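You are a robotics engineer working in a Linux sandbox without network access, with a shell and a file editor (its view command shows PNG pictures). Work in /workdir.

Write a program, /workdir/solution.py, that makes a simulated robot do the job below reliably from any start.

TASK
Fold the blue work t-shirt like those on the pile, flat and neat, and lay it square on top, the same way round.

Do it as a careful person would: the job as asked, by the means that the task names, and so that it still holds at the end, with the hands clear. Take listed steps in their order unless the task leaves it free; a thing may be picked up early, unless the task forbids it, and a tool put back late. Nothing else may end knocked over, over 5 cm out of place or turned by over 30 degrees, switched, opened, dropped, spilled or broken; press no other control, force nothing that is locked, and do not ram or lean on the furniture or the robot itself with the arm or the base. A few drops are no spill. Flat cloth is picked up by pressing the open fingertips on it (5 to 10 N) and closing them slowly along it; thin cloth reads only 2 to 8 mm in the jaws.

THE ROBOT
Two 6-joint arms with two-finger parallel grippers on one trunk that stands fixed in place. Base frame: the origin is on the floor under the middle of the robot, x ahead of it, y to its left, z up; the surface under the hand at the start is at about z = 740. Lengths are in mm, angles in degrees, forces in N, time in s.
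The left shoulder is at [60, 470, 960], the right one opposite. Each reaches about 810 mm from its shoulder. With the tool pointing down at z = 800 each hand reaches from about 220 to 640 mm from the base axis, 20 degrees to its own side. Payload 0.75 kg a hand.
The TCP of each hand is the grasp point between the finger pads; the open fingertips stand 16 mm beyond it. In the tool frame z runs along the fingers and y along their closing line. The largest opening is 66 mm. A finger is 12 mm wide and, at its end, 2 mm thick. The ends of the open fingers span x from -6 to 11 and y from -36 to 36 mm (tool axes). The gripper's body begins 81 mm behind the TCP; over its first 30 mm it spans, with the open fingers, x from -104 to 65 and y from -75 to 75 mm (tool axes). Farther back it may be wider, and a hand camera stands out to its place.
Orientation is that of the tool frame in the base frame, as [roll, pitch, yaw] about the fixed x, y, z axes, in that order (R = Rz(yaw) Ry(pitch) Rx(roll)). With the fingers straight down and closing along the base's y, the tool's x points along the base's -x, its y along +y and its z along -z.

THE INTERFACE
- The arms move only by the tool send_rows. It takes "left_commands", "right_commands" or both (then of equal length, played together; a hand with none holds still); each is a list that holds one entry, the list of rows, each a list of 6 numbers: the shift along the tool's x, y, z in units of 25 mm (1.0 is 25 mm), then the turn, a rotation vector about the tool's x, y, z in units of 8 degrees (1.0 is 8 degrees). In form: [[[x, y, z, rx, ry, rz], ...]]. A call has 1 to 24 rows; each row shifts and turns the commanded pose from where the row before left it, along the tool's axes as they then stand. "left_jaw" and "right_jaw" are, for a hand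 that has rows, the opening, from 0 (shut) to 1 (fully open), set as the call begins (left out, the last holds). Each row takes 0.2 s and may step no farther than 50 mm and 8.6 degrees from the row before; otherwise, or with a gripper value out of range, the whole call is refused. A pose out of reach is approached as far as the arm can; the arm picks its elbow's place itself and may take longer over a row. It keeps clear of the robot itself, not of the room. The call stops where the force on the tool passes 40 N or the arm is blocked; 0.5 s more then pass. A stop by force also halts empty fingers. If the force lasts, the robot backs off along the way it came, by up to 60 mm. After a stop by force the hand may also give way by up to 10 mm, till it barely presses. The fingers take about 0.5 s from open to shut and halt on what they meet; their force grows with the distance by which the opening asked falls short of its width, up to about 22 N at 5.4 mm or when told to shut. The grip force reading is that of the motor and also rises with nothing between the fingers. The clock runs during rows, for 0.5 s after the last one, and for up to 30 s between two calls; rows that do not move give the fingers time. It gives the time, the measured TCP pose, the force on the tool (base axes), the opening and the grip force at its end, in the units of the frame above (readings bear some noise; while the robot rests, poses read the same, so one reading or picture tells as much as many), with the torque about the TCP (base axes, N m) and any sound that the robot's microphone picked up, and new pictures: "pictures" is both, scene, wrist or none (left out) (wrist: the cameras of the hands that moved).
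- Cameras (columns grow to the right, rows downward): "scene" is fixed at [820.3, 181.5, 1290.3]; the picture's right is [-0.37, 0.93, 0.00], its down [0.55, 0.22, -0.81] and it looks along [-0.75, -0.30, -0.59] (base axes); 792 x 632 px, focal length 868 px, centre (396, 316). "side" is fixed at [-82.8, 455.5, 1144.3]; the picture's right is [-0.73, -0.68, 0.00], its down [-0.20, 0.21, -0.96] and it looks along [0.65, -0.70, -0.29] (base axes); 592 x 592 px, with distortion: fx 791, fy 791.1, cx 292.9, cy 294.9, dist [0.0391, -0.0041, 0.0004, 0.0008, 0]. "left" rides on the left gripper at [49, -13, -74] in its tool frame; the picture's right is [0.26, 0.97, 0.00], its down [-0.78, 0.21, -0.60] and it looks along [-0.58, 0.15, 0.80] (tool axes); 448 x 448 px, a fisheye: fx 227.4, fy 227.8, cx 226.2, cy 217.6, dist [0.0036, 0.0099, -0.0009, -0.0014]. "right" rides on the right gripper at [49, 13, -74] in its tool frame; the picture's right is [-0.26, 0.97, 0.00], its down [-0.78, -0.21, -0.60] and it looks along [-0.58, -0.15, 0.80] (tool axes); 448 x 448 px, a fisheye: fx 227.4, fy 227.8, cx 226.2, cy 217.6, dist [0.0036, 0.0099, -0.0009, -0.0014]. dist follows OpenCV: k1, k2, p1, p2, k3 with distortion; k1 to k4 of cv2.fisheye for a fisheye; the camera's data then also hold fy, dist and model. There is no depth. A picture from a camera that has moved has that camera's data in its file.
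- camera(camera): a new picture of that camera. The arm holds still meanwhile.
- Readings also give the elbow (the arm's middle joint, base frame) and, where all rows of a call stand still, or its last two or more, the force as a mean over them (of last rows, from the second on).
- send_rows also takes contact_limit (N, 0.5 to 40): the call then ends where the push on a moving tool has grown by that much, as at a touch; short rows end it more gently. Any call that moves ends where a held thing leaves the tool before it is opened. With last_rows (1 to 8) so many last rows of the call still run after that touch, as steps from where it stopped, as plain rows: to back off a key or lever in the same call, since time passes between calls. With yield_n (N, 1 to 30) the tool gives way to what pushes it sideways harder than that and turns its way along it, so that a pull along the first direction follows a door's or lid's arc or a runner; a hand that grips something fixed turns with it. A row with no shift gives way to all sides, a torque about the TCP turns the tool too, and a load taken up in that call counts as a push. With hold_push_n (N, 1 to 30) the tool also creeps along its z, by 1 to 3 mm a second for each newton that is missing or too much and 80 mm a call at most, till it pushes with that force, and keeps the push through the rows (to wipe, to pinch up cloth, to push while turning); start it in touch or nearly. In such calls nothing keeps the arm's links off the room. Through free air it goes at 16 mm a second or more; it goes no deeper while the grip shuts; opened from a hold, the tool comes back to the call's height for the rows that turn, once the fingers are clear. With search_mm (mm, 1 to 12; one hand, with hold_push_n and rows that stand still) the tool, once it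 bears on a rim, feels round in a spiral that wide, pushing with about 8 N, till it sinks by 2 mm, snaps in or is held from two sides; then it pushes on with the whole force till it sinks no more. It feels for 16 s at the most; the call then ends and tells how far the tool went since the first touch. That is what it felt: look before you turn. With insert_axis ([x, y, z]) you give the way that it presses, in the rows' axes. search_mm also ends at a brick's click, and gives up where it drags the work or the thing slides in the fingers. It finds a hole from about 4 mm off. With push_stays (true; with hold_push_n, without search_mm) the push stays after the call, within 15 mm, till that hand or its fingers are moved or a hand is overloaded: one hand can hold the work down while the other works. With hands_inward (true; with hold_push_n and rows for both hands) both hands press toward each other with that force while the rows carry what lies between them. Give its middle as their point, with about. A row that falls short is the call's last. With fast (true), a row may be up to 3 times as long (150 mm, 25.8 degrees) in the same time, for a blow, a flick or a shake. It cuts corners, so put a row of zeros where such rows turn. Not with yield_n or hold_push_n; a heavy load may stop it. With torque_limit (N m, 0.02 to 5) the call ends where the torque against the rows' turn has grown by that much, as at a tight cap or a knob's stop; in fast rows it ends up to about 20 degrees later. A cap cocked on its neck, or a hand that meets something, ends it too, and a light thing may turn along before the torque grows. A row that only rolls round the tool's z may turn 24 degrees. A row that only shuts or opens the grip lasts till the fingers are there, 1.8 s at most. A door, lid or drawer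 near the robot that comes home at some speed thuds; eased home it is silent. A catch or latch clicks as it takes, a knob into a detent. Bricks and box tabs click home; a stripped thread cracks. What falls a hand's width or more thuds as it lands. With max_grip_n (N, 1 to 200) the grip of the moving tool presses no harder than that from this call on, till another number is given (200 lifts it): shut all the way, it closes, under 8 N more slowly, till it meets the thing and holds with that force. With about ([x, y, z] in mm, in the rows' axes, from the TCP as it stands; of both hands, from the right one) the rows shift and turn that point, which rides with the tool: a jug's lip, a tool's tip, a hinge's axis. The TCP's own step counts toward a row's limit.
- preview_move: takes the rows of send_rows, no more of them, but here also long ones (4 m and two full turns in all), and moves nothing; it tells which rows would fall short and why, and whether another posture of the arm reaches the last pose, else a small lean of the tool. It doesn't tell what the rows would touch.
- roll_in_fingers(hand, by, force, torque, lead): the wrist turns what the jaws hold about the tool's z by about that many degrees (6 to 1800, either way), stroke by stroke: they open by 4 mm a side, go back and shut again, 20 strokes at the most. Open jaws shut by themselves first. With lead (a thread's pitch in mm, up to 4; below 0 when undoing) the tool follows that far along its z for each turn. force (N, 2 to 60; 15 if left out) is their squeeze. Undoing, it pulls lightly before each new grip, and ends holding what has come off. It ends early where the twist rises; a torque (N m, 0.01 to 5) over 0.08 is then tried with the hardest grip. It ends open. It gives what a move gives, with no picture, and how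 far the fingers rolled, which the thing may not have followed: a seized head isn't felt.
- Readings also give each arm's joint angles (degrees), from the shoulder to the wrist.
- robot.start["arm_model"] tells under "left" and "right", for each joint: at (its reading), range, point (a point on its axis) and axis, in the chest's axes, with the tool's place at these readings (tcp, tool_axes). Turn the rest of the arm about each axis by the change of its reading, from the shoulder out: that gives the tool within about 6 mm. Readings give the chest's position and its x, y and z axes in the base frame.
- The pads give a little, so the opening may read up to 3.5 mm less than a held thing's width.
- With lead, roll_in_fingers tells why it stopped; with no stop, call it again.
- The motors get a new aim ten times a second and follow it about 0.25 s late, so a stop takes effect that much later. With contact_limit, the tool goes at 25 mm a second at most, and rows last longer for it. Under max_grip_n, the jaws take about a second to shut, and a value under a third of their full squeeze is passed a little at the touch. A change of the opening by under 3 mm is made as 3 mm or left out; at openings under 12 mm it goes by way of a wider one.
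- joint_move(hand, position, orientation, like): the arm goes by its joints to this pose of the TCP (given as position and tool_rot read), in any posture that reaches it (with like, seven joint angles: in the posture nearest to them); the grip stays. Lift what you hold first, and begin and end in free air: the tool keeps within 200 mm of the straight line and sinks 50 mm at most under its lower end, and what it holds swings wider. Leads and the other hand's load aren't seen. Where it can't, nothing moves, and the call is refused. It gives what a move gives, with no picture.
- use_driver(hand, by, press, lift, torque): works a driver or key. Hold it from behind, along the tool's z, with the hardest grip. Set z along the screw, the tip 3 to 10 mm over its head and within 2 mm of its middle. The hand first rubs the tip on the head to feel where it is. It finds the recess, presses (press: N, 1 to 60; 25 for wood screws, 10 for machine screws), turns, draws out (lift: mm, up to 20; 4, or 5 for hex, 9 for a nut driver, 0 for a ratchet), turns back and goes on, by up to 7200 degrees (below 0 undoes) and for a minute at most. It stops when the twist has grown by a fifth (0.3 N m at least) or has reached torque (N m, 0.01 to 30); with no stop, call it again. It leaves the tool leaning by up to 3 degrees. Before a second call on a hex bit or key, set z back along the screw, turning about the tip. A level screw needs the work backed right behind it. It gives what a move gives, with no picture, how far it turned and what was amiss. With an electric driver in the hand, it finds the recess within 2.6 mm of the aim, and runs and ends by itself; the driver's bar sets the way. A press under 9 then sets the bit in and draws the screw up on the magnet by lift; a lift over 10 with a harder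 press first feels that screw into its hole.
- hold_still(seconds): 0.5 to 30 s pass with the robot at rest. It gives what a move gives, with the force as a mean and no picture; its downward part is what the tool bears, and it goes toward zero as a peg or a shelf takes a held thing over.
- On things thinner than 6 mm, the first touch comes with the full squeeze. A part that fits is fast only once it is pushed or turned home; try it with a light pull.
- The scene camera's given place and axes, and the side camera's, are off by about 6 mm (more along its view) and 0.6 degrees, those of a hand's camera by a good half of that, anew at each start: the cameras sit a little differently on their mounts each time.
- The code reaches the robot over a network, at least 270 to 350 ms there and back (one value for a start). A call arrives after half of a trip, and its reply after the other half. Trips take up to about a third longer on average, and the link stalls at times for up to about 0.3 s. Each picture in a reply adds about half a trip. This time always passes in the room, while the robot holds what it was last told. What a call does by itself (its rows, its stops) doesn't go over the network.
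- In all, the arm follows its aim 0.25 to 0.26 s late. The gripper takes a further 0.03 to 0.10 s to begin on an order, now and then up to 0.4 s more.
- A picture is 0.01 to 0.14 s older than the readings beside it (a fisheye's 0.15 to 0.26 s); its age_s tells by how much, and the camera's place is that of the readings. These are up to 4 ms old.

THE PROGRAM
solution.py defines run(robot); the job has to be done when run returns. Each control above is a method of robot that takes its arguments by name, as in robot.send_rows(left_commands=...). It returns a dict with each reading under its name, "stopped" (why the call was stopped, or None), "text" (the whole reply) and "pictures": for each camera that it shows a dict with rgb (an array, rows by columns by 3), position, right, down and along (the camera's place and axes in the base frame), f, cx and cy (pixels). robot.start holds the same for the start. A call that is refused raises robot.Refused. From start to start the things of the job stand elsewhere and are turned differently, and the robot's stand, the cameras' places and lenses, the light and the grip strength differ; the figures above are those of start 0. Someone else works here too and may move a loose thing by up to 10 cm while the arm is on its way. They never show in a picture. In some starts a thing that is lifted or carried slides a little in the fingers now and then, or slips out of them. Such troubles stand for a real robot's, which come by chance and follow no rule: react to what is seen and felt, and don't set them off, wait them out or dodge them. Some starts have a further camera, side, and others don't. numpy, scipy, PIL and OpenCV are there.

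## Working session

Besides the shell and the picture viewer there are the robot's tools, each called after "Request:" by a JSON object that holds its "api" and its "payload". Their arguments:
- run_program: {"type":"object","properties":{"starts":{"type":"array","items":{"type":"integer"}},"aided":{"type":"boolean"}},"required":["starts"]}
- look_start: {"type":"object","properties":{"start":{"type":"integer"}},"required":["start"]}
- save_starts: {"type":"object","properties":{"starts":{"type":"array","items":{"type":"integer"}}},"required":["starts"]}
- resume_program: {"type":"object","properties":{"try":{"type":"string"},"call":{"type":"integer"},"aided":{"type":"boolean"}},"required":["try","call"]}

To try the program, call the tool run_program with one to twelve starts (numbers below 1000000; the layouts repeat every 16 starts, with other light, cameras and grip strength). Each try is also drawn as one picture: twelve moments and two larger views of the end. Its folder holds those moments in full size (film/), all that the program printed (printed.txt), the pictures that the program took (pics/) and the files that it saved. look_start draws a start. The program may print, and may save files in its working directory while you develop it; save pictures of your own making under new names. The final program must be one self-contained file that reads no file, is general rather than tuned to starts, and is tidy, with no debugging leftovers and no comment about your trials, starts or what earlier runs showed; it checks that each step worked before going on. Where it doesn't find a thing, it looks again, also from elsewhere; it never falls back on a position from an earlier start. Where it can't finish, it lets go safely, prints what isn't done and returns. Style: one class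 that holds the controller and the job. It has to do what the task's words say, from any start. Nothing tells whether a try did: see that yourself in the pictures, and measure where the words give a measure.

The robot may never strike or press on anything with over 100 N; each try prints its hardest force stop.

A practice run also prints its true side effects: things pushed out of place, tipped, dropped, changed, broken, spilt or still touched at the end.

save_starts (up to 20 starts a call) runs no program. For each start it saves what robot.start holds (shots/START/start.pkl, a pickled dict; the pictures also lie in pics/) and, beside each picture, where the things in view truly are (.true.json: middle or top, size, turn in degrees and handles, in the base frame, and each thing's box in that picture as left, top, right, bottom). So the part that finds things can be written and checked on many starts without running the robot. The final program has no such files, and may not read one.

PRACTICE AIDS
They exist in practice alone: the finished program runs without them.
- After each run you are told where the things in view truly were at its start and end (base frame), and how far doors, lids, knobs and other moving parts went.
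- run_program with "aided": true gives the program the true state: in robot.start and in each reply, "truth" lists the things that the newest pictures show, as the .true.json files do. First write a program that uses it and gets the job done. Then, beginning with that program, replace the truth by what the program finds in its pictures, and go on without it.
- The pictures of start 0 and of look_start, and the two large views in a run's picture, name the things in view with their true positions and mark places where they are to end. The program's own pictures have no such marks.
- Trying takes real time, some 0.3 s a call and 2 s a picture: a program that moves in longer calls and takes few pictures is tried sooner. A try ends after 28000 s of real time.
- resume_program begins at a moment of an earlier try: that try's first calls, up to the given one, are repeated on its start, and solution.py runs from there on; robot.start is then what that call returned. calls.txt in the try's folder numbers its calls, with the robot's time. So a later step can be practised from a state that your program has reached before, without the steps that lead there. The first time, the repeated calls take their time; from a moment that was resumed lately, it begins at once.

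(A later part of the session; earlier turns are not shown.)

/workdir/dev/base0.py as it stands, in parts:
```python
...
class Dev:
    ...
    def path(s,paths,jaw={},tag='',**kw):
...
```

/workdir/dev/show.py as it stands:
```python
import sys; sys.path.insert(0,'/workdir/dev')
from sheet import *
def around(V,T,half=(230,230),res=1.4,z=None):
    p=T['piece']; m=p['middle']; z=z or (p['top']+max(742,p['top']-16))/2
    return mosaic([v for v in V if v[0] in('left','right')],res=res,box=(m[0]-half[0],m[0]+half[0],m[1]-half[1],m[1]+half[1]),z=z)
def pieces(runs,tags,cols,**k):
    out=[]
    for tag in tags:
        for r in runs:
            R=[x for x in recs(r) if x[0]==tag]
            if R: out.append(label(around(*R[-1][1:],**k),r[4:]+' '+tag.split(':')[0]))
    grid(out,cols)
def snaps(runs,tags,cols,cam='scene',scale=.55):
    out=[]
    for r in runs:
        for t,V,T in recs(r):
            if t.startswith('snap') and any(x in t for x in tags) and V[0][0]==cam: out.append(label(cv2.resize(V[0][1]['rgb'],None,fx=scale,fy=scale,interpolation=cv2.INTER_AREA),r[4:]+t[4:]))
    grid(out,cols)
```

Request:
{"api": "run_program", "payload": {"starts": [13,8,12,4,0,7,5,1], "aided": true}}

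```text
start 13: the program ran to its end; ended at 129 s after 56 calls; force stops 0; side effects: shirt pile was pushed out of place; picture: runs/016_start13/film.png
truly, at the start (base frame, mm): blue work t-shirt middle [438.0, 106.0, 744.0], its own corners (two of the hem, then the upper outer ends) [[238.0, -264.0, 742.0], [605.0, -251.0, 742.0], [694.0, 300.0, 742.0], [211.0, 278.0, 658.0]], the middle of its top edge [445.0, 416.0, 742.0], 78% lying open
truly, at the end (base frame, mm): blue work t-shirt middle [385.0, 293.0, 735.0], its own corners (two of the hem, then the upper outer ends) [[216.0, 473.0, 723.0], [622.0, 333.0, 751.0], [594.0, 376.0, 757.0], [212.0, 397.0, 578.0]], the middle of its top edge [410.0, 446.0, 750.0], 38% lying open; folded blue t-shirt middle [406.0, -19.0, 769.0], turned -89.0 degrees; folded blue t-shirt middle [399.0, -24.0, 750.0], turned -90.0 degrees
NOT DONE the shirt lies out of reach

start 8: the program ran to its end; ended at 144 s after 61 calls; force stops 0; side effects: shirt pile was pushed out of place; picture: runs/016_start8/film.png
truly, at the start (base frame, mm): blue work t-shirt middle [438.0, 56.0, 744.0], its own corners (two of the hem, then the upper outer ends) [[238.0, -314.0, 742.0], [605.0, -302.0, 742.0], [695.0, 250.0, 742.0], [211.0, 228.0, 658.0]], the middle of its top edge [445.0, 366.0, 742.0], 78% lying open; folded blue t-shirt middle [461.0, -492.0, 769.0], turned -90.0 degrees; folded blue t-shirt middle [455.0, -486.0, 750.0], turned -92.0 degrees
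truly, at the end (base frame, mm): blue work t-shirt middle [400.0, 276.0, 741.0], its own corners (two of the hem, then the upper outer ends) [[205.0, 445.0, 728.0], [558.0, 321.0, 742.0], [604.0, 270.0, 741.0], [210.0, 359.0, 598.0]], the middle of its top edge [418.0, 445.0, 742.0], 40% lying open; folded blue t-shirt middle [424.0, -34.0, 769.0], turned -89.0 degrees; folded blue t-shirt middle [415.0, -43.0, 750.0], turned -91.0 degrees
NOT DONE the shirt lies out of reach

start 12: the program ran to its end; ended at 328 s after 127 calls; force stops 0; side effects: none; picture: runs/016_start12/film.png
truly, at the start (base frame, mm): blue work t-shirt middle [438.0, 56.0, 744.0], its own corners (two of the hem, then the upper outer ends) [[238.0, -314.0, 742.0], [605.0, -302.0, 742.0], [695.0, 250.0, 742.0], [211.0, 228.0, 658.0]], the middle of its top edge [445.0, 366.0, 742.0], 78% lying open; folded blue t-shirt middle [551.0, -494.0, 769.0], turned -88.0 degrees; folded blue t-shirt middle [545.0, -489.0, 750.0], turned -90.0 degrees
truly, at the end (base frame, mm): blue work t-shirt middle [540.0, -519.0, 792.0], its own corners (two of the hem, then the upper outer ends) [[639.0, -437.0, 798.0], [672.0, -559.0, 781.0], [605.0, -494.0, 780.0], [623.0, -541.0, 785.0]], the middle of its top edge [716.0, -528.0, 781.0], 27% lying open; folded blue t-shirt middle [556.0, -488.0, 769.0], turned -89.0 degrees; folded blue t-shirt middle [549.0, -487.0, 750.0], turned -91.0 degrees

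start 4: the program ran to its end; ended at 241 s after 95 calls; force stops 0; side effects: none; picture: runs/016_start4/film.png
truly, at the start (base frame, mm): blue work t-shirt middle [438.0, 6.0, 744.0], its own corners (two of the hem, then the upper outer ends) [[238.0, -364.0, 742.0], [605.0, -352.0, 742.0], [695.0, 200.0, 742.0], [211.0, 178.0, 658.0]], the middle of its top edge [445.0, 316.0, 742.0], 78% lying open; folded blue t-shirt middle [513.0, -540.0, 769.0], turned -90.0 degrees; folded blue t-shirt middle [507.0, -534.0, 750.0], turned -93.0 degrees
truly, at the end (base frame, mm): blue work t-shirt middle [501.0, -547.0, 791.0], its own corners (two of the hem, then the upper outer ends) [[603.0, -433.0, 794.0], [627.0, -582.0, 781.0], [583.0, -513.0, 780.0], [547.0, -600.0, 789.0]], the middle of its top edge [679.0, -541.0, 781.0], 29% lying open; folded blue t-shirt middle [511.0, -538.0, 769.0], turned -89.0 degrees; folded blue t-shirt middle [506.0, -534.0, 750.0], turned -91.0 degrees

start 0: the program ran to its end; ended at 131 s after 58 calls; force stops 0; side effects: shirt pile was pushed out of place; picture: runs/016_start0/film.png
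truly, at the start (base frame, mm): blue work t-shirt middle [438.0, 6.0, 744.0], its own corners (two of the hem, then the upper outer ends) [[238.0, -364.0, 742.0], [605.0, -352.0, 742.0], [695.0, 200.0, 742.0], [211.0, 178.0, 658.0]], the middle of its top edge [445.0, 316.0, 742.0], 78% lying open
truly, at the end (base frame, mm): blue work t-shirt middle [387.0, 270.0, 746.0], its own corners (two of the hem, then the upper outer ends) [[223.0, 390.0, 704.0], [594.0, 285.0, 742.0], [596.0, 305.0, 746.0], [213.0, 390.0, 746.0]], the middle of its top edge [416.0, 443.0, 744.0], 40% lying open; folded blue t-shirt middle [402.0, -40.0, 769.0], turned -88.0 degrees; folded blue t-shirt middle [395.0, -45.0, 750.0], turned -90.0 degrees
NOT DONE the shirt lies out of reach

start 7: the program ran to its end; ended at 281 s after 108 calls; force stops 1, the hardest at 40 N; side effects: none; picture: runs/016_start7/film.png
truly, at the start (base frame, mm): blue work t-shirt middle [438.0, -44.0, 744.0], its own corners (two of the hem, then the upper outer ends) [[238.0, -414.0, 742.0], [605.0, -402.0, 742.0], [695.0, 150.0, 742.0], [211.0, 128.0, 658.0]], the middle of its top edge [445.0, 266.0, 742.0], 78% lying open
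truly, at the end (base frame, mm): blue work t-shirt middle [493.0, -560.0, 793.0], its own corners (two of the hem, then the upper outer ends) [[587.0, -501.0, 786.0], [620.0, -591.0, 786.0], [604.0, -552.0, 780.0], [548.0, -536.0, 781.0]], the middle of its top edge [613.0, -564.0, 791.0], 27% lying open; folded blue t-shirt middle [479.0, -566.0, 769.0], turned -90.0 degrees; folded blue t-shirt middle [471.0, -561.0, 750.0], turned -90.0 degrees

start 5: the program ran to its end; ended at 48 s after 19 calls; force stops 0; side effects: shirt is still touched; picture: runs/016_start5/film.png
truly, at the start (base frame, mm): blue work t-shirt middle [438.0, -94.0, 744.0], its own corners (two of the hem, then the upper outer ends) [[238.0, -464.0, 742.0], [605.0, -452.0, 742.0], [695.0, 100.0, 742.0], [211.0, 78.0, 658.0]], the middle of its top edge [445.0, 216.0, 742.0], 78% lying open; folded blue t-shirt middle [516.0, -625.0, 769.0], turned -90.0 degrees; folded blue t-shirt middle [510.0, -619.0, 750.0], turned -92.0 degrees
truly, at the end (base frame, mm): blue work t-shirt middle [424.0, -87.0, 743.0], its own corners (two of the hem, then the upper outer ends) [[321.0, 25.0, 742.0], [614.0, 30.0, 742.0], [614.0, -27.0, 741.0], [207.0, -75.0, 596.0]], the middle of its top edge [404.0, 101.0, 742.0], 43% lying open; folded blue t-shirt middle [510.0, -619.0, 750.0], turned -92.0 degrees; folded blue t-shirt middle [516.0, -625.0, 769.0], turned -90.0 degrees
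NOT DONE the cloth slipped or the arms were stopped: None

start 1: the program ran to its end; ended at 48 s after 18 calls; force stops 0; side effects: shirt is still touched; picture: runs/016_start1/film.png
truly, at the start (base frame, mm): blue work t-shirt middle [438.0, -94.0, 744.0], its own corners (two of the hem, then the upper outer ends) [[238.0, -464.0, 742.0], [605.0, -451.0, 742.0], [694.0, 100.0, 742.0], [211.0, 78.0, 658.0]], the middle of its top edge [445.0, 216.0, 742.0], 78% lying open
truly, at the end (base frame, mm): blue work t-shirt middle [420.0, -85.0, 744.0], its own corners (two of the hem, then the upper outer ends) [[215.0, 42.0, 710.0], [602.0, 10.0, 741.0], [635.0, 19.0, 749.0], [202.0, -66.0, 604.0]], the middle of its top edge [398.0, 98.0, 742.0], 42% lying open; folded blue t-shirt middle [460.0, -621.0, 750.0], turned -90.0 degrees; folded blue t-shirt middle [466.0, -627.0, 769.0], turned -87.0 degrees
NOT DONE the cloth slipped or the arms were stopped: None
```

```bash
cd /workdir; python3 -c "
import sys; sys.path.insert(0,'dev')
from show import *
R=['016_start%d'%s for s in (13,8,12,4,0,7)]
pieces(R,['fold_across:halved shirt','park:halved shirt'],6,half=(280,240),res=1.7)
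"; cp tmp/o.jpg tmp/o1.jpg;  python3 -c "
import sys; sys.path.insert(0,'dev')
from show import *
R=['016_start%d'%s for s in (12,4,7)]
pieces(R,['fold_sides:folded shirt','finish/slide_pile:pile'],3,half=(240,220),res=1.1)
"; for s in 13 8 12 4 0 7; do echo == $s; grep -a "NOTE\|FOUND\|TEXT" runs/016_start$s/log.txt | sed 's/np.float64//g;s/array//g;s/cpu=.*//' | cut -c1-170 | grep -av "hung\|laid\|turning\|drawn\|survey:shirt"; done
```

```text
== 13
FOUND survey:pile mark=[ 415.  -435.8] top=770.1 ang=1.2 tri=1.7 low=-154 high=203 sides=[-140.9  138.1] L=357 W=279 mid=[ 439.6 -433.9] 
NOTE lean {'lean': 10}
FOUND fold_across:halved shirt mark=[418.6  46.9] top=749.0 ang=93.0 tri=93.0 low=-146 high=195 sides=[-202.4  221.8] L=341 W=424 mid=[427.   71.6] 
NOTE collar {'tips': [([193.2, -75.2]), ([190.3,  75.2])]}
NOTE lean {'lean': 0}
FOUND park:halved shirt mark=[383.4 285.7] top=749.8 ang=82.4 tri=80.0 low=-150 high=190 sides=[-170.5  225.7] L=339 W=396 mid=[413.3 301.9] 
NOTE collar {'tips': [([186.9, -58.6]), ([179.6,  76.6])]}
NOTE pushed {'hand': 'right', 'last': (17, 27), 'lever': 5, 'bow': 6, 'expect': ([ 413.9, -167.2]), 'angle': (6.2)}
FOUND slide_pile:pile mark=[ 390.2 -168.4] top=770.4 ang=7.2 tri=7.6 low=-154 high=202 sides=[-136.4  136.6] L=357 W=273 mid=[ 414.1 -165.4] 
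NOTE pushed {'hand': 'right', 'last': (9, 10), 'lever': -14, 'bow': 0, 'expect': ([405. , -25.6]), 'angle': (0.0)}
FOUND slide_pile:pile mark=[379.4 -23.1] top=770.2 ang=-1.8 tri=1.3 low=-154 high=203 sides=[-135.8  138.3] L=357 W=274 mid=[403.5 -25.1] 
FOUND :halved shirt mark=[383.1 286. ] top=749.8 ang=84.2 tri=80.5 low=-150 high=192 sides=[-169.7  223.8] L=342 W=393 mid=[412.1 304. ] 
NOTE collar {'tips': [([190.3, -53. ]), ([178.6,  80.8])]}
== 8
FOUND survey:pile mark=[ 431.1 -491.7] top=769.7 ang=-0.8 tri=0.1 low=-154 high=204 sides=[-141.   138.1] L=358 W=279 mid=[ 456.4 -490.6] 
NOTE lean {'lean': 10}
FOUND fold_across:halved shirt mark=[417.  39.] top=748.5 ang=91.0 tri=93.3 low=-146 high=209 sides=[-201.1  248.9] L=356 W=450 mid=[440.4  70.9] 
NOTE collar {'tips': [([203.2, -81.4]), ([208. ,  68.7])]}
NOTE lean {'lean': 0}
FOUND park:halved shirt mark=[394.  291.2] top=750.0 ang=83.0 tri=80.5 low=-164 high=179 sides=[-181.5  257.6] L=343 W=439 mid=[432.7 293.8] 
NOTE collar {'tips': [([176.1, -62.8]), ([174.9,  71.5])]}
NOTE pushed {'hand': 'right', 'last': (20, 30), 'lever': 8, 'bow': 10, 'expect': ([ 417.3, -177.9]), 'angle': (8.6)}
FOUND slide_pile:pile mark=[ 405.  -180.1] top=769.8 ang=8.4 tri=9.5 low=-155 high=204 sides=[-136.3  137.5] L=359 W=274 mid=[ 429.  -177.1] 
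NOTE pushed {'hand': 'right', 'last': (6, 10), 'lever': 1, 'bow': 7, 'expect': ([412.8, -83. ]), 'angle': (8.7)}
FOUND slide_pile:pile mark=[393.3 -85.9] top=769.8 ang=7.4 tri=8.8 low=-156 high=204 sides=[-137.5  137.9] L=360 W=275 mid=[417.1 -83. ] 
NOTE pushed {'hand': 'right', 'last': (3, 4), 'lever': -43, 'bow': 1, 'expect': ([414.8, -36.5]), 'angle': (0.0)}
FOUND slide_pile:pile mark=[394.9 -33.9] top=769.9 ang=-2.2 tri=0.4 low=-157 high=205 sides=[-137.3  142.2] L=362 W=280 mid=[418.6 -37.3] 
FOUND :halved shirt mark=[394.  291.3] top=750.0 ang=83.2 tri=80.7 low=-165 high=179 sides=[-181.4  257.5] L=344 W=439 mid=[432.6 294.1] 
NOTE collar {'tips': [([177.9, -64. ]), ([176.5,  72.1])]}
== 12
FOUND survey:pile mark=[ 527.8 -499.2] top=772.0 ang=2.6 tri=2.7 low=-156 high=201 sides=[-140.3  138.7] L=357 W=279 mid=[ 550.4 -497.4] 
NOTE lean {'lean': 10}
FOUND fold_across:halved shirt mark=[ 426.2 -108. ] top=750.6 ang=91.2 tri=93.4 low=-159 high=201 sides=[-219.3  211.7] L=360 W=431 mid=[422.  -87.1] 
NOTE collar {'tips': [([193. , -78.4]), ([199.8,  68.3])]}
NOTE lean {'lean': 0}
FOUND park:halved shirt mark=[399.8 292. ] top=750.0 ang=85.0 tri=82.8 low=-164 high=183 sides=[-192.5  209.2] L=347 W=402 mid=[409. 301.] 
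NOTE collar {'tips': [([179.1, -64.4]), ([180.6,  68.5])]}
NOTE pushed {'hand': 'right', 'last': (14, 32), 'lever': 29, 'bow': 24, 'expect': ([ 485.2, -288.6]), 'angle': (25.5)}
FOUND slide_pile:pile mark=[ 466.2 -301.1] top=771.8 ang=24.4 tri=25.7 low=-155 high=203 sides=[-137.6  138.9] L=358 W=276 mid=[ 488.4 -291.8] 
NOTE pushed {'hand': 'right', 'last': (8, 18), 'lever': -7, 'bow': 8, 'expect': ([ 434.9, -175. ]), 'angle': (21.2)}
FOUND slide_pile:pile mark=[ 415.9 -180.9] top=771.8 ang=21.6 tri=22.7 low=-155 high=203 sides=[-137.1  138.7] L=358 W=276 mid=[ 438.5 -172.9] 
NOTE pushed {'hand': 'right', 'last': (8, 10), 'lever': -39, 'bow': 3, 'expect': ([406. , -51.6]), 'angle': (3.7)}
FOUND slide_pile:pile mark=[380.9 -54.5] top=771.8 ang=5.0 tri=5.7 low=-155 high=202 sides=[-138.   137.8] L=357 W=276 mid=[404.1 -52.4] 
NOTE pushed {'hand': 'right', 'last': (1, 2), 'lever': -68, 'bow': 0, 'expect': ([402.6, -36. ]), 'angle': (1.1)}
FOUND slide_pile:pile mark=[380.1 -35.8] top=771.8 ang=0.8 tri=1.9 low=-155 high=203 sides=[-139.5  138.4] L=358 W=278 mid=[404.5 -34.9] 
FOUND :halved shirt mark=[400.1 292.2] top=750.1 ang=84.8 tri=83.0 low=-164 high=183 sides=[-192.1  207.3] L=347 W=399 mid=[408.5 300.7] 
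NOTE collar {'tips': [([180.5, -65.7]), ([180.5,  68. ])]}
NOTE lean {'lean': 25}
FOUND fold_sides:folded shirt mark=[380.1 -59.9] top=793.5 ang=0.2 tri=-0.2 low=-155 high=199 sides=[-156.3  128.9] L=354 W=285 mid=[402.  -46.1] 
NOTE pushed {'hand': 'left', 'last': (13, 32), 'lever': 31, 'bow': 24, 'expect': ([ 457.8, -230.8]), 'angle': (24.9)}
FOUND finish/slide_pile:pile mark=[ 460.7 -273.2] top=793.4 ang=27.4 tri=24.5 low=-157 high=195 sides=[-166.7  127.8] L=353 W=295 mid=[ 468.4 -247.2] 
NOTE pushed {'hand': 'right', 'last': (8, 18), 'lever': -17, 'bow': 4, 'expect': ([ 521.4, -357.1]), 'angle': (19.4)}
FOUND finish/slide_pile:pile mark=[ 514.2 -397. ] top=793.5 ang=20.2 tri=16.6 low=-158 high=195 sides=[-171.3  126. ] L=352 W=297 mid=[ 523.8 -369.4] 
NOTE pushed {'hand': 'right', 'last': (9, 10), 'lever': -36, 'bow': -2, 'expect': ([ 550.5, -497.4]), 'angle': (2.6)}
FOUND finish/slide_pile:pile mark=[ 532.2 -538. ] top=793.5 ang=1.8 tri=-0.0 low=-158 high=193 sides=[-177.3  120.8] L=351 W=298 mid=[ 548.6 -509.2] 
NOTE pushed {'hand': 'right', 'last': (1, 2), 'lever': 14, 'bow': 1, 'expect': ([ 553.9, -497.2]), 'angle': (2.6)}
FOUND finish/slide_pile:pile mark=[ 532.3 -537.9] top=793.4 ang=1.6 tri=-0.1 low=-158 high=195 sides=[-177.   115.7] L=354 W=293 mid=[ 549.9 -506.7] 
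NOTE pushed {'hand': 'right', 'last': (1, 2), 'lever': 17, 'bow': 1, 'expect': ([ 554.1, -497.2]), 'angle': (2.6)}
FOUND finish/slide_pile:pile mark=[ 532.7 -537.8] top=793.3 ang=1.6 tri=0.1 low=-159 high=195 sides=[-176.9  115.7] L=354 W=293 mid=[ 549.9 -506.7] 
NOTE pushed {'hand': 'right', 'last': (1, 2), 'lever': 18, 'bow': 1, 'expect': ([ 554.5, -497.2]), 'angle': (2.6)}
FOUND finish/slide_pile:pile mark=[ 533.1 -537.3] top=793.3 ang=1.6 tri=0.6 low=-159 high=195 sides=[-176.4  116.2] L=354 W=293 mid=[ 550.  -506.7] 
NOTE pushed {'hand': 'right', 'last': (1, 2), 'lever': 18, 'bow': 1, 'expect': ([ 555. , -497.2]), 'angle': (2.6)}
FOUND finish/slide_pile:pile mark=[ 533.  -537.3] top=793.3 ang=1.8 tri=0.6 low=-159 high=195 sides=[-176.8  116.4] L=354 W=293 mid=[ 549.9 -506.6] 
== 4
FOUND survey:pile mark=[ 493.2 -535.8] top=771.9 ang=-0.8 tri=0.2 low=-155 high=202 sides=[-140.1  136.5] L=357 W=277 mid=[ 516.9 -534.4] 
NOTE lean {'lean': 10}
FOUND fold_across:halved shirt mark=[ 420.4 -104.5] top=750.4 ang=92.2 tri=94.9 low=-153 high=207 sides=[-197.3  245.7] L=360 W=443 mid=[443.5 -76.7] 
NOTE collar {'tips': [([201.2, -78.9]), ([205.6,  63.4])]}
NOTE lean {'lean': 0}
FOUND park:halved shirt mark=[403.5 290.2] top=750.0 ang=87.6 tri=89.9 low=-162 high=187 sides=[-186.3  249.4] L=349 W=436 mid=[435.6 301.5] 
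NOTE collar {'tips': [([178.3, -63.5]), ([185.7,  53.8])]}
NOTE pushed {'hand': 'right', 'last': (19, 33), 'lever': 17, 'bow': 20, 'expect': ([ 446.2, -239.7]), 'angle': (18.6)}
FOUND slide_pile:pile mark=[ 416.1 -249.9] top=771.8 ang=19.6 tri=19.9 low=-154 high=201 sides=[-136.6  137.6] L=355 W=274 mid=[ 438.7 -242.3] 
NOTE pushed {'hand': 'right', 'last': (13, 14), 'lever': -26, 'bow': -1, 'expect': ([405. , -36.3]), 'angle': (0.0)}
FOUND slide_pile:pile mark=[380.8 -35.6] top=771.7 ang=-0.4 tri=0.1 low=-152 high=199 sides=[-136.9  136.3] L=351 W=273 mid=[404.6 -35.5] 
FOUND :halved shirt mark=[403.2 290.2] top=750.0 ang=87.8 tri=90.2 low=-162 high=187 sides=[-186.6  249.4] L=349 W=436 mid=[435.1 301.1] 
NOTE collar {'tips': [([180.6, -62.7]), ([185.5,  54.7])]}
NOTE lean {'lean': 25}
FOUND fold_sides:folded shirt mark=[394.8 -39.3] top=793.4 ang=-3.4 tri=2.5 low=-164 high=199 sides=[-141.4  141.3] L=362 W=283 mid=[412.5 -40.3] 
NOTE pushed {'hand': 'left', 'last': (13, 34), 'lever': 18, 'bow': 20, 'expect': ([ 443.3, -232.4]), 'angle': (18.4)}
FOUND finish/slide_pile:pile mark=[ 444.2 -241. ] top=793.3 ang=17.0 tri=21.3 low=-166 high=202 sides=[-142.1  141.6] L=368 W=284 mid=[ 461.6 -235.4] 
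NOTE pushed {'hand': 'right', 'last': (11, 21), 'lever': -6, 'bow': 6, 'expect': ([ 499.8, -396.5]), 'angle': (13.3)}
FOUND finish/slide_pile:pile mark=[ 492.5 -408.8] top=793.4 ang=11.6 tri=16.3 low=-166 high=203 sides=[-142.7  141.3] L=369 W=284 mid=[ 510.9 -404.3] 
NOTE pushed {'hand': 'right', 'last': (9, 10), 'lever': -25, 'bow': 2, 'expect': ([ 516.9, -534.4]), 'angle': (-0.8)}
FOUND finish/slide_pile:pile mark=[ 505.3 -543.6] top=793.3 ang=0.2 tri=2.8 low=-167 high=201 sides=[-142.8  140.2] L=368 W=283 mid=[ 522.7 -542.2] 
== 0
FOUND survey:pile mark=[ 417.7 -540.7] top=766.0 ang=1.0 tri=1.9 low=-156 high=206 sides=[-141.6  140.1] L=362 W=282 mid=[ 442.4 -539.6] 
NOTE lean {'lean': 10}
FOUND fold_across:halved shirt mark=[ 413.4 -104.8] top=750.6 ang=92.6 tri=94.6 low=-159 high=203 sides=[-214.1  243.5] L=362 W=458 mid=[427.1 -82.2] 
NOTE collar {'tips': [([201.4, -75.8]), ([199.8,  75.4])]}
NOTE lean {'lean': 0}
FOUND park:halved shirt mark=[392.6 286.1] top=750.0 ang=84.6 tri=78.3 low=-167 high=177 sides=[-188.   233.8] L=344 W=422 mid=[415.8 288.8] 
NOTE collar {'tips': [([175.4, -52.2]), ([164. ,  89.9])]}
NOTE pushed {'hand': 'right', 'last': (22, 32), 'lever': 3, 'bow': 6, 'expect': ([ 412.1, -189.1]), 'angle': (5.0)}
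FOUND slide_pile:pile mark=[ 385.7 -189.3] top=765.7 ang=6.2 tri=7.6 low=-155 high=206 sides=[-138.1  139. ] L=361 W=277 mid=[ 411. -187.] 
NOTE pushed {'hand': 'right', 'last': (9, 10), 'lever': -12, 'bow': -2, 'expect': ([405. , -45.3]), 'angle': (0.0)}
FOUND slide_pile:pile mark=[379.1 -42. ] top=765.7 ang=0.4 tri=0.7 low=-155 high=205 sides=[-138.4  139.3] L=360 W=278 mid=[404.1 -42.3] 
FOUND :halved shirt mark=[393.  286.4] top=749.9 ang=84.8 tri=78.6 low=-167 high=176 sides=[-193.6  233.8] L=343 W=427 mid=[413.4 289.1] 
NOTE collar {'tips': [([175.1, -52.6]), ([162.7,  88. ])]}
== 7
FOUND survey:pile mark=[ 442.1 -577.9] top=774.1 ang=-1.0 tri=0.9 low=-152 high=201 sides=[-139.6  136.8] L=353 W=276 mid=[ 466.6 -576.9] 
NOTE lean {'lean': 10}
FOUND fold_across:halved shirt mark=[416.3 -95.1] top=747.5 ang=93.6 tri=94.0 low=-159 high=206 sides=[-200.3  242.3] L=365 W=443 mid=[435.8 -70.4] 
NOTE collar {'tips': [([201.3, -85.4]), ([204.7,  66.6])]}
NOTE lean {'lean': 0}
FOUND park:halved shirt mark=[400.3 296.6] top=750.1 ang=82.8 tri=86.4 low=-166 high=175 sides=[-186.5  232.9] L=341 W=419 mid=[423.9 298.5] 
NOTE collar {'tips': [([164., -71.]), ([173.9,  45.8])]}
NOTE pushed {'hand': 'right', 'last': (26, 36), 'lever': 6, 'bow': 10, 'expect': ([ 415.6, -173.4]), 'angle': (7.7)}
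FOUND slide_pile:pile mark=[ 389.1 -174.5] top=773.9 ang=10.0 tri=9.8 low=-154 high=200 sides=[-135.5  136. ] L=354 W=271 mid=[ 411.4 -170.8] 
NOTE pushed {'hand': 'right', 'last': (9, 10), 'lever': -20, 'bow': -2, 'expect': ([405. , -32.9]), 'angle': (0.0)}
FOUND slide_pile:pile mark=[378.9 -31.1] top=773.8 ang=-0.2 tri=0.8 low=-152 high=198 sides=[-137.4  135.5] L=351 W=273 mid=[401.8 -30.3] 
FOUND :halved shirt mark=[400.3 297. ] top=750.1 ang=85.8 tri=86.5 low=-166 high=172 sides=[-189.9  233.2] L=338 W=423 mid=[422.1 298.5] 
NOTE collar {'tips': [([167.3, -62.7]), ([170.9,  54.8])]}
NOTE lean {'lean': 25}
   TEXT right hand out of reach, approached as far as the arm can: row 3 (row 3: the arm would meet the robot's body; short by 11.0 mm and 0.0 degrees)
   TEXT right hand out of reach, approached as far as the arm can: row 1 (row 1: the arm would meet the robot's body; short by 4.0 mm and 0.0 degrees)
   TEXT right hand out of reach, approached as far as the arm can: row 1 (row 1: the arm would meet the robot's body; short by 5.0 mm and 0.0 degrees)
   TEXT right hand out of reach, approached as far as the arm can: row 1 (row 1: the arm would meet the robot's body; short by 5.0 mm and 0.0 degrees)
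FOUND fold_sides:folded shirt mark=[412.5 -33.1] top=795.7 ang=-0.6 tri=12.7 low=-182 high=180 sides=[-155.6  130.2] L=362 W=286 mid=[411.5 -20.3] 
   TEXT stops so far: 1, the hardest at 40 N | stopped in row 13 (left hand): the force on the tool passed its limit at 40 N (the readings are from after the stop); the c
   TEXT stops so far: 1, the hardest at 40 N
NOTE pushed {'hand': 'left', 'last': (13, 36), 'lever': 5, 'bow': 11, 'expect': ([ 423.6, -233.4]), 'angle': (9.6)}
   TEXT stops so far: 1, the hardest at 40 N
   TEXT stops so far: 1, the hardest at 40 N
FOUND finish/slide_pile:pile mark=[ 443.6 -199.4] top=795.7 ang=11.6 tri=23.9 low=-179 high=184 sides=[-160.6  125.3] L=362 W=286 mid=[ 442.4 -181.6] 
   TEXT stops so far: 1, the hardest at 40 N
   TEXT stops so far: 1, the hardest at 40 N
   TEXT stops so far: 1, the hardest at 40 N
   TEXT stops so far: 1, the hardest at 40 N
NOTE pushed {'hand': 'right', 'last': (15, 25), 'lever': -10, 'bow': -1, 'expect': ([ 464. , -434.1]), 'angle': (3.2)}
   TEXT stops so far: 1, the hardest at 40 N
   TEXT stops so far: 1, the hardest at 40 N
FOUND finish/slide_pile:pile mark=[ 486.5 -431.4] top=795.7 ang=8.2 tri=20.1 low=-177 high=183 sides=[-158.8  121.4] L=361 W=280 mid=[ 486.9 -412.5] 
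   TEXT stops so far: 1, the hardest at 40 N
   TEXT stops so far: 1, the hardest at 40 N
   TEXT stops so far: 1, the hardest at 40 N
   TEXT stops so far: 1, the hardest at 40 N
NOTE pushed {'hand': 'right', 'last': (6, 11), 'lever': -37, 'bow': -7, 'expect': ([ 477.8, -518. ]), 'angle': (-4.0)}
   TEXT stops so far: 1, the hardest at 40 N
   TEXT stops so far: 1, the hardest at 40 N
FOUND finish/slide_pile:pile mark=[ 483.3 -513.7] top=795.7 ang=-2.6 tri=8.0 low=-175 high=184 sides=[-157.6  121.2] L=359 W=279 mid=[ 488.5 -495.7] 
   TEXT stops so far: 1, the hardest at 40 N
   TEXT stops so far: 1, the hardest at 40 N
   TEXT stops so far: 1, the hardest at 40 N
   TEXT stops so far: 1, the hardest at 40 N
NOTE pushed {'hand': 'right', 'last': (5, 6), 'lever': 6, 'bow': -4, 'expect': ([ 469.4, -577. ]), 'angle': (-1.0)}
   TEXT stops so far: 1, the hardest at 40 N
   TEXT stops so far: 1, the hardest at 40 N
FOUND finish/slide_pile:pile mark=[ 485.9 -565. ] top=795.7 ang=1.6 tri=13.0 low=-176 high=185 sides=[-158.1  121.8] L=361 W=280 mid=[ 489.7 -546.7] 
   TEXT stops so far: 1, the hardest at 40 N
   TEXT stops so far: 1, the hardest at 40 N
   TEXT stops so far: 1, the hardest at 40 N
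   TEXT stops so far: 1, the hardest at 40 N
NOTE pushed {'hand': 'right', 'last': (2, 3), 'lever': -39, 'bow': 0, 'expect': ([ 476.7, -577.1]), 'angle': (-1.0)}
   TEXT stops so far: 1, the hardest at 40 N
   TEXT stops so far: 1, the hardest at 40 N
FOUND finish/slide_pile:pile mark=[ 482.7 -572.4] top=795.7 ang=0.4 tri=11.1 low=-176 high=184 sides=[-158.4  120.5] L=360 W=279 mid=[ 486.5 -553.4] 
   TEXT stops so far: 1, the hardest at 40 N
```

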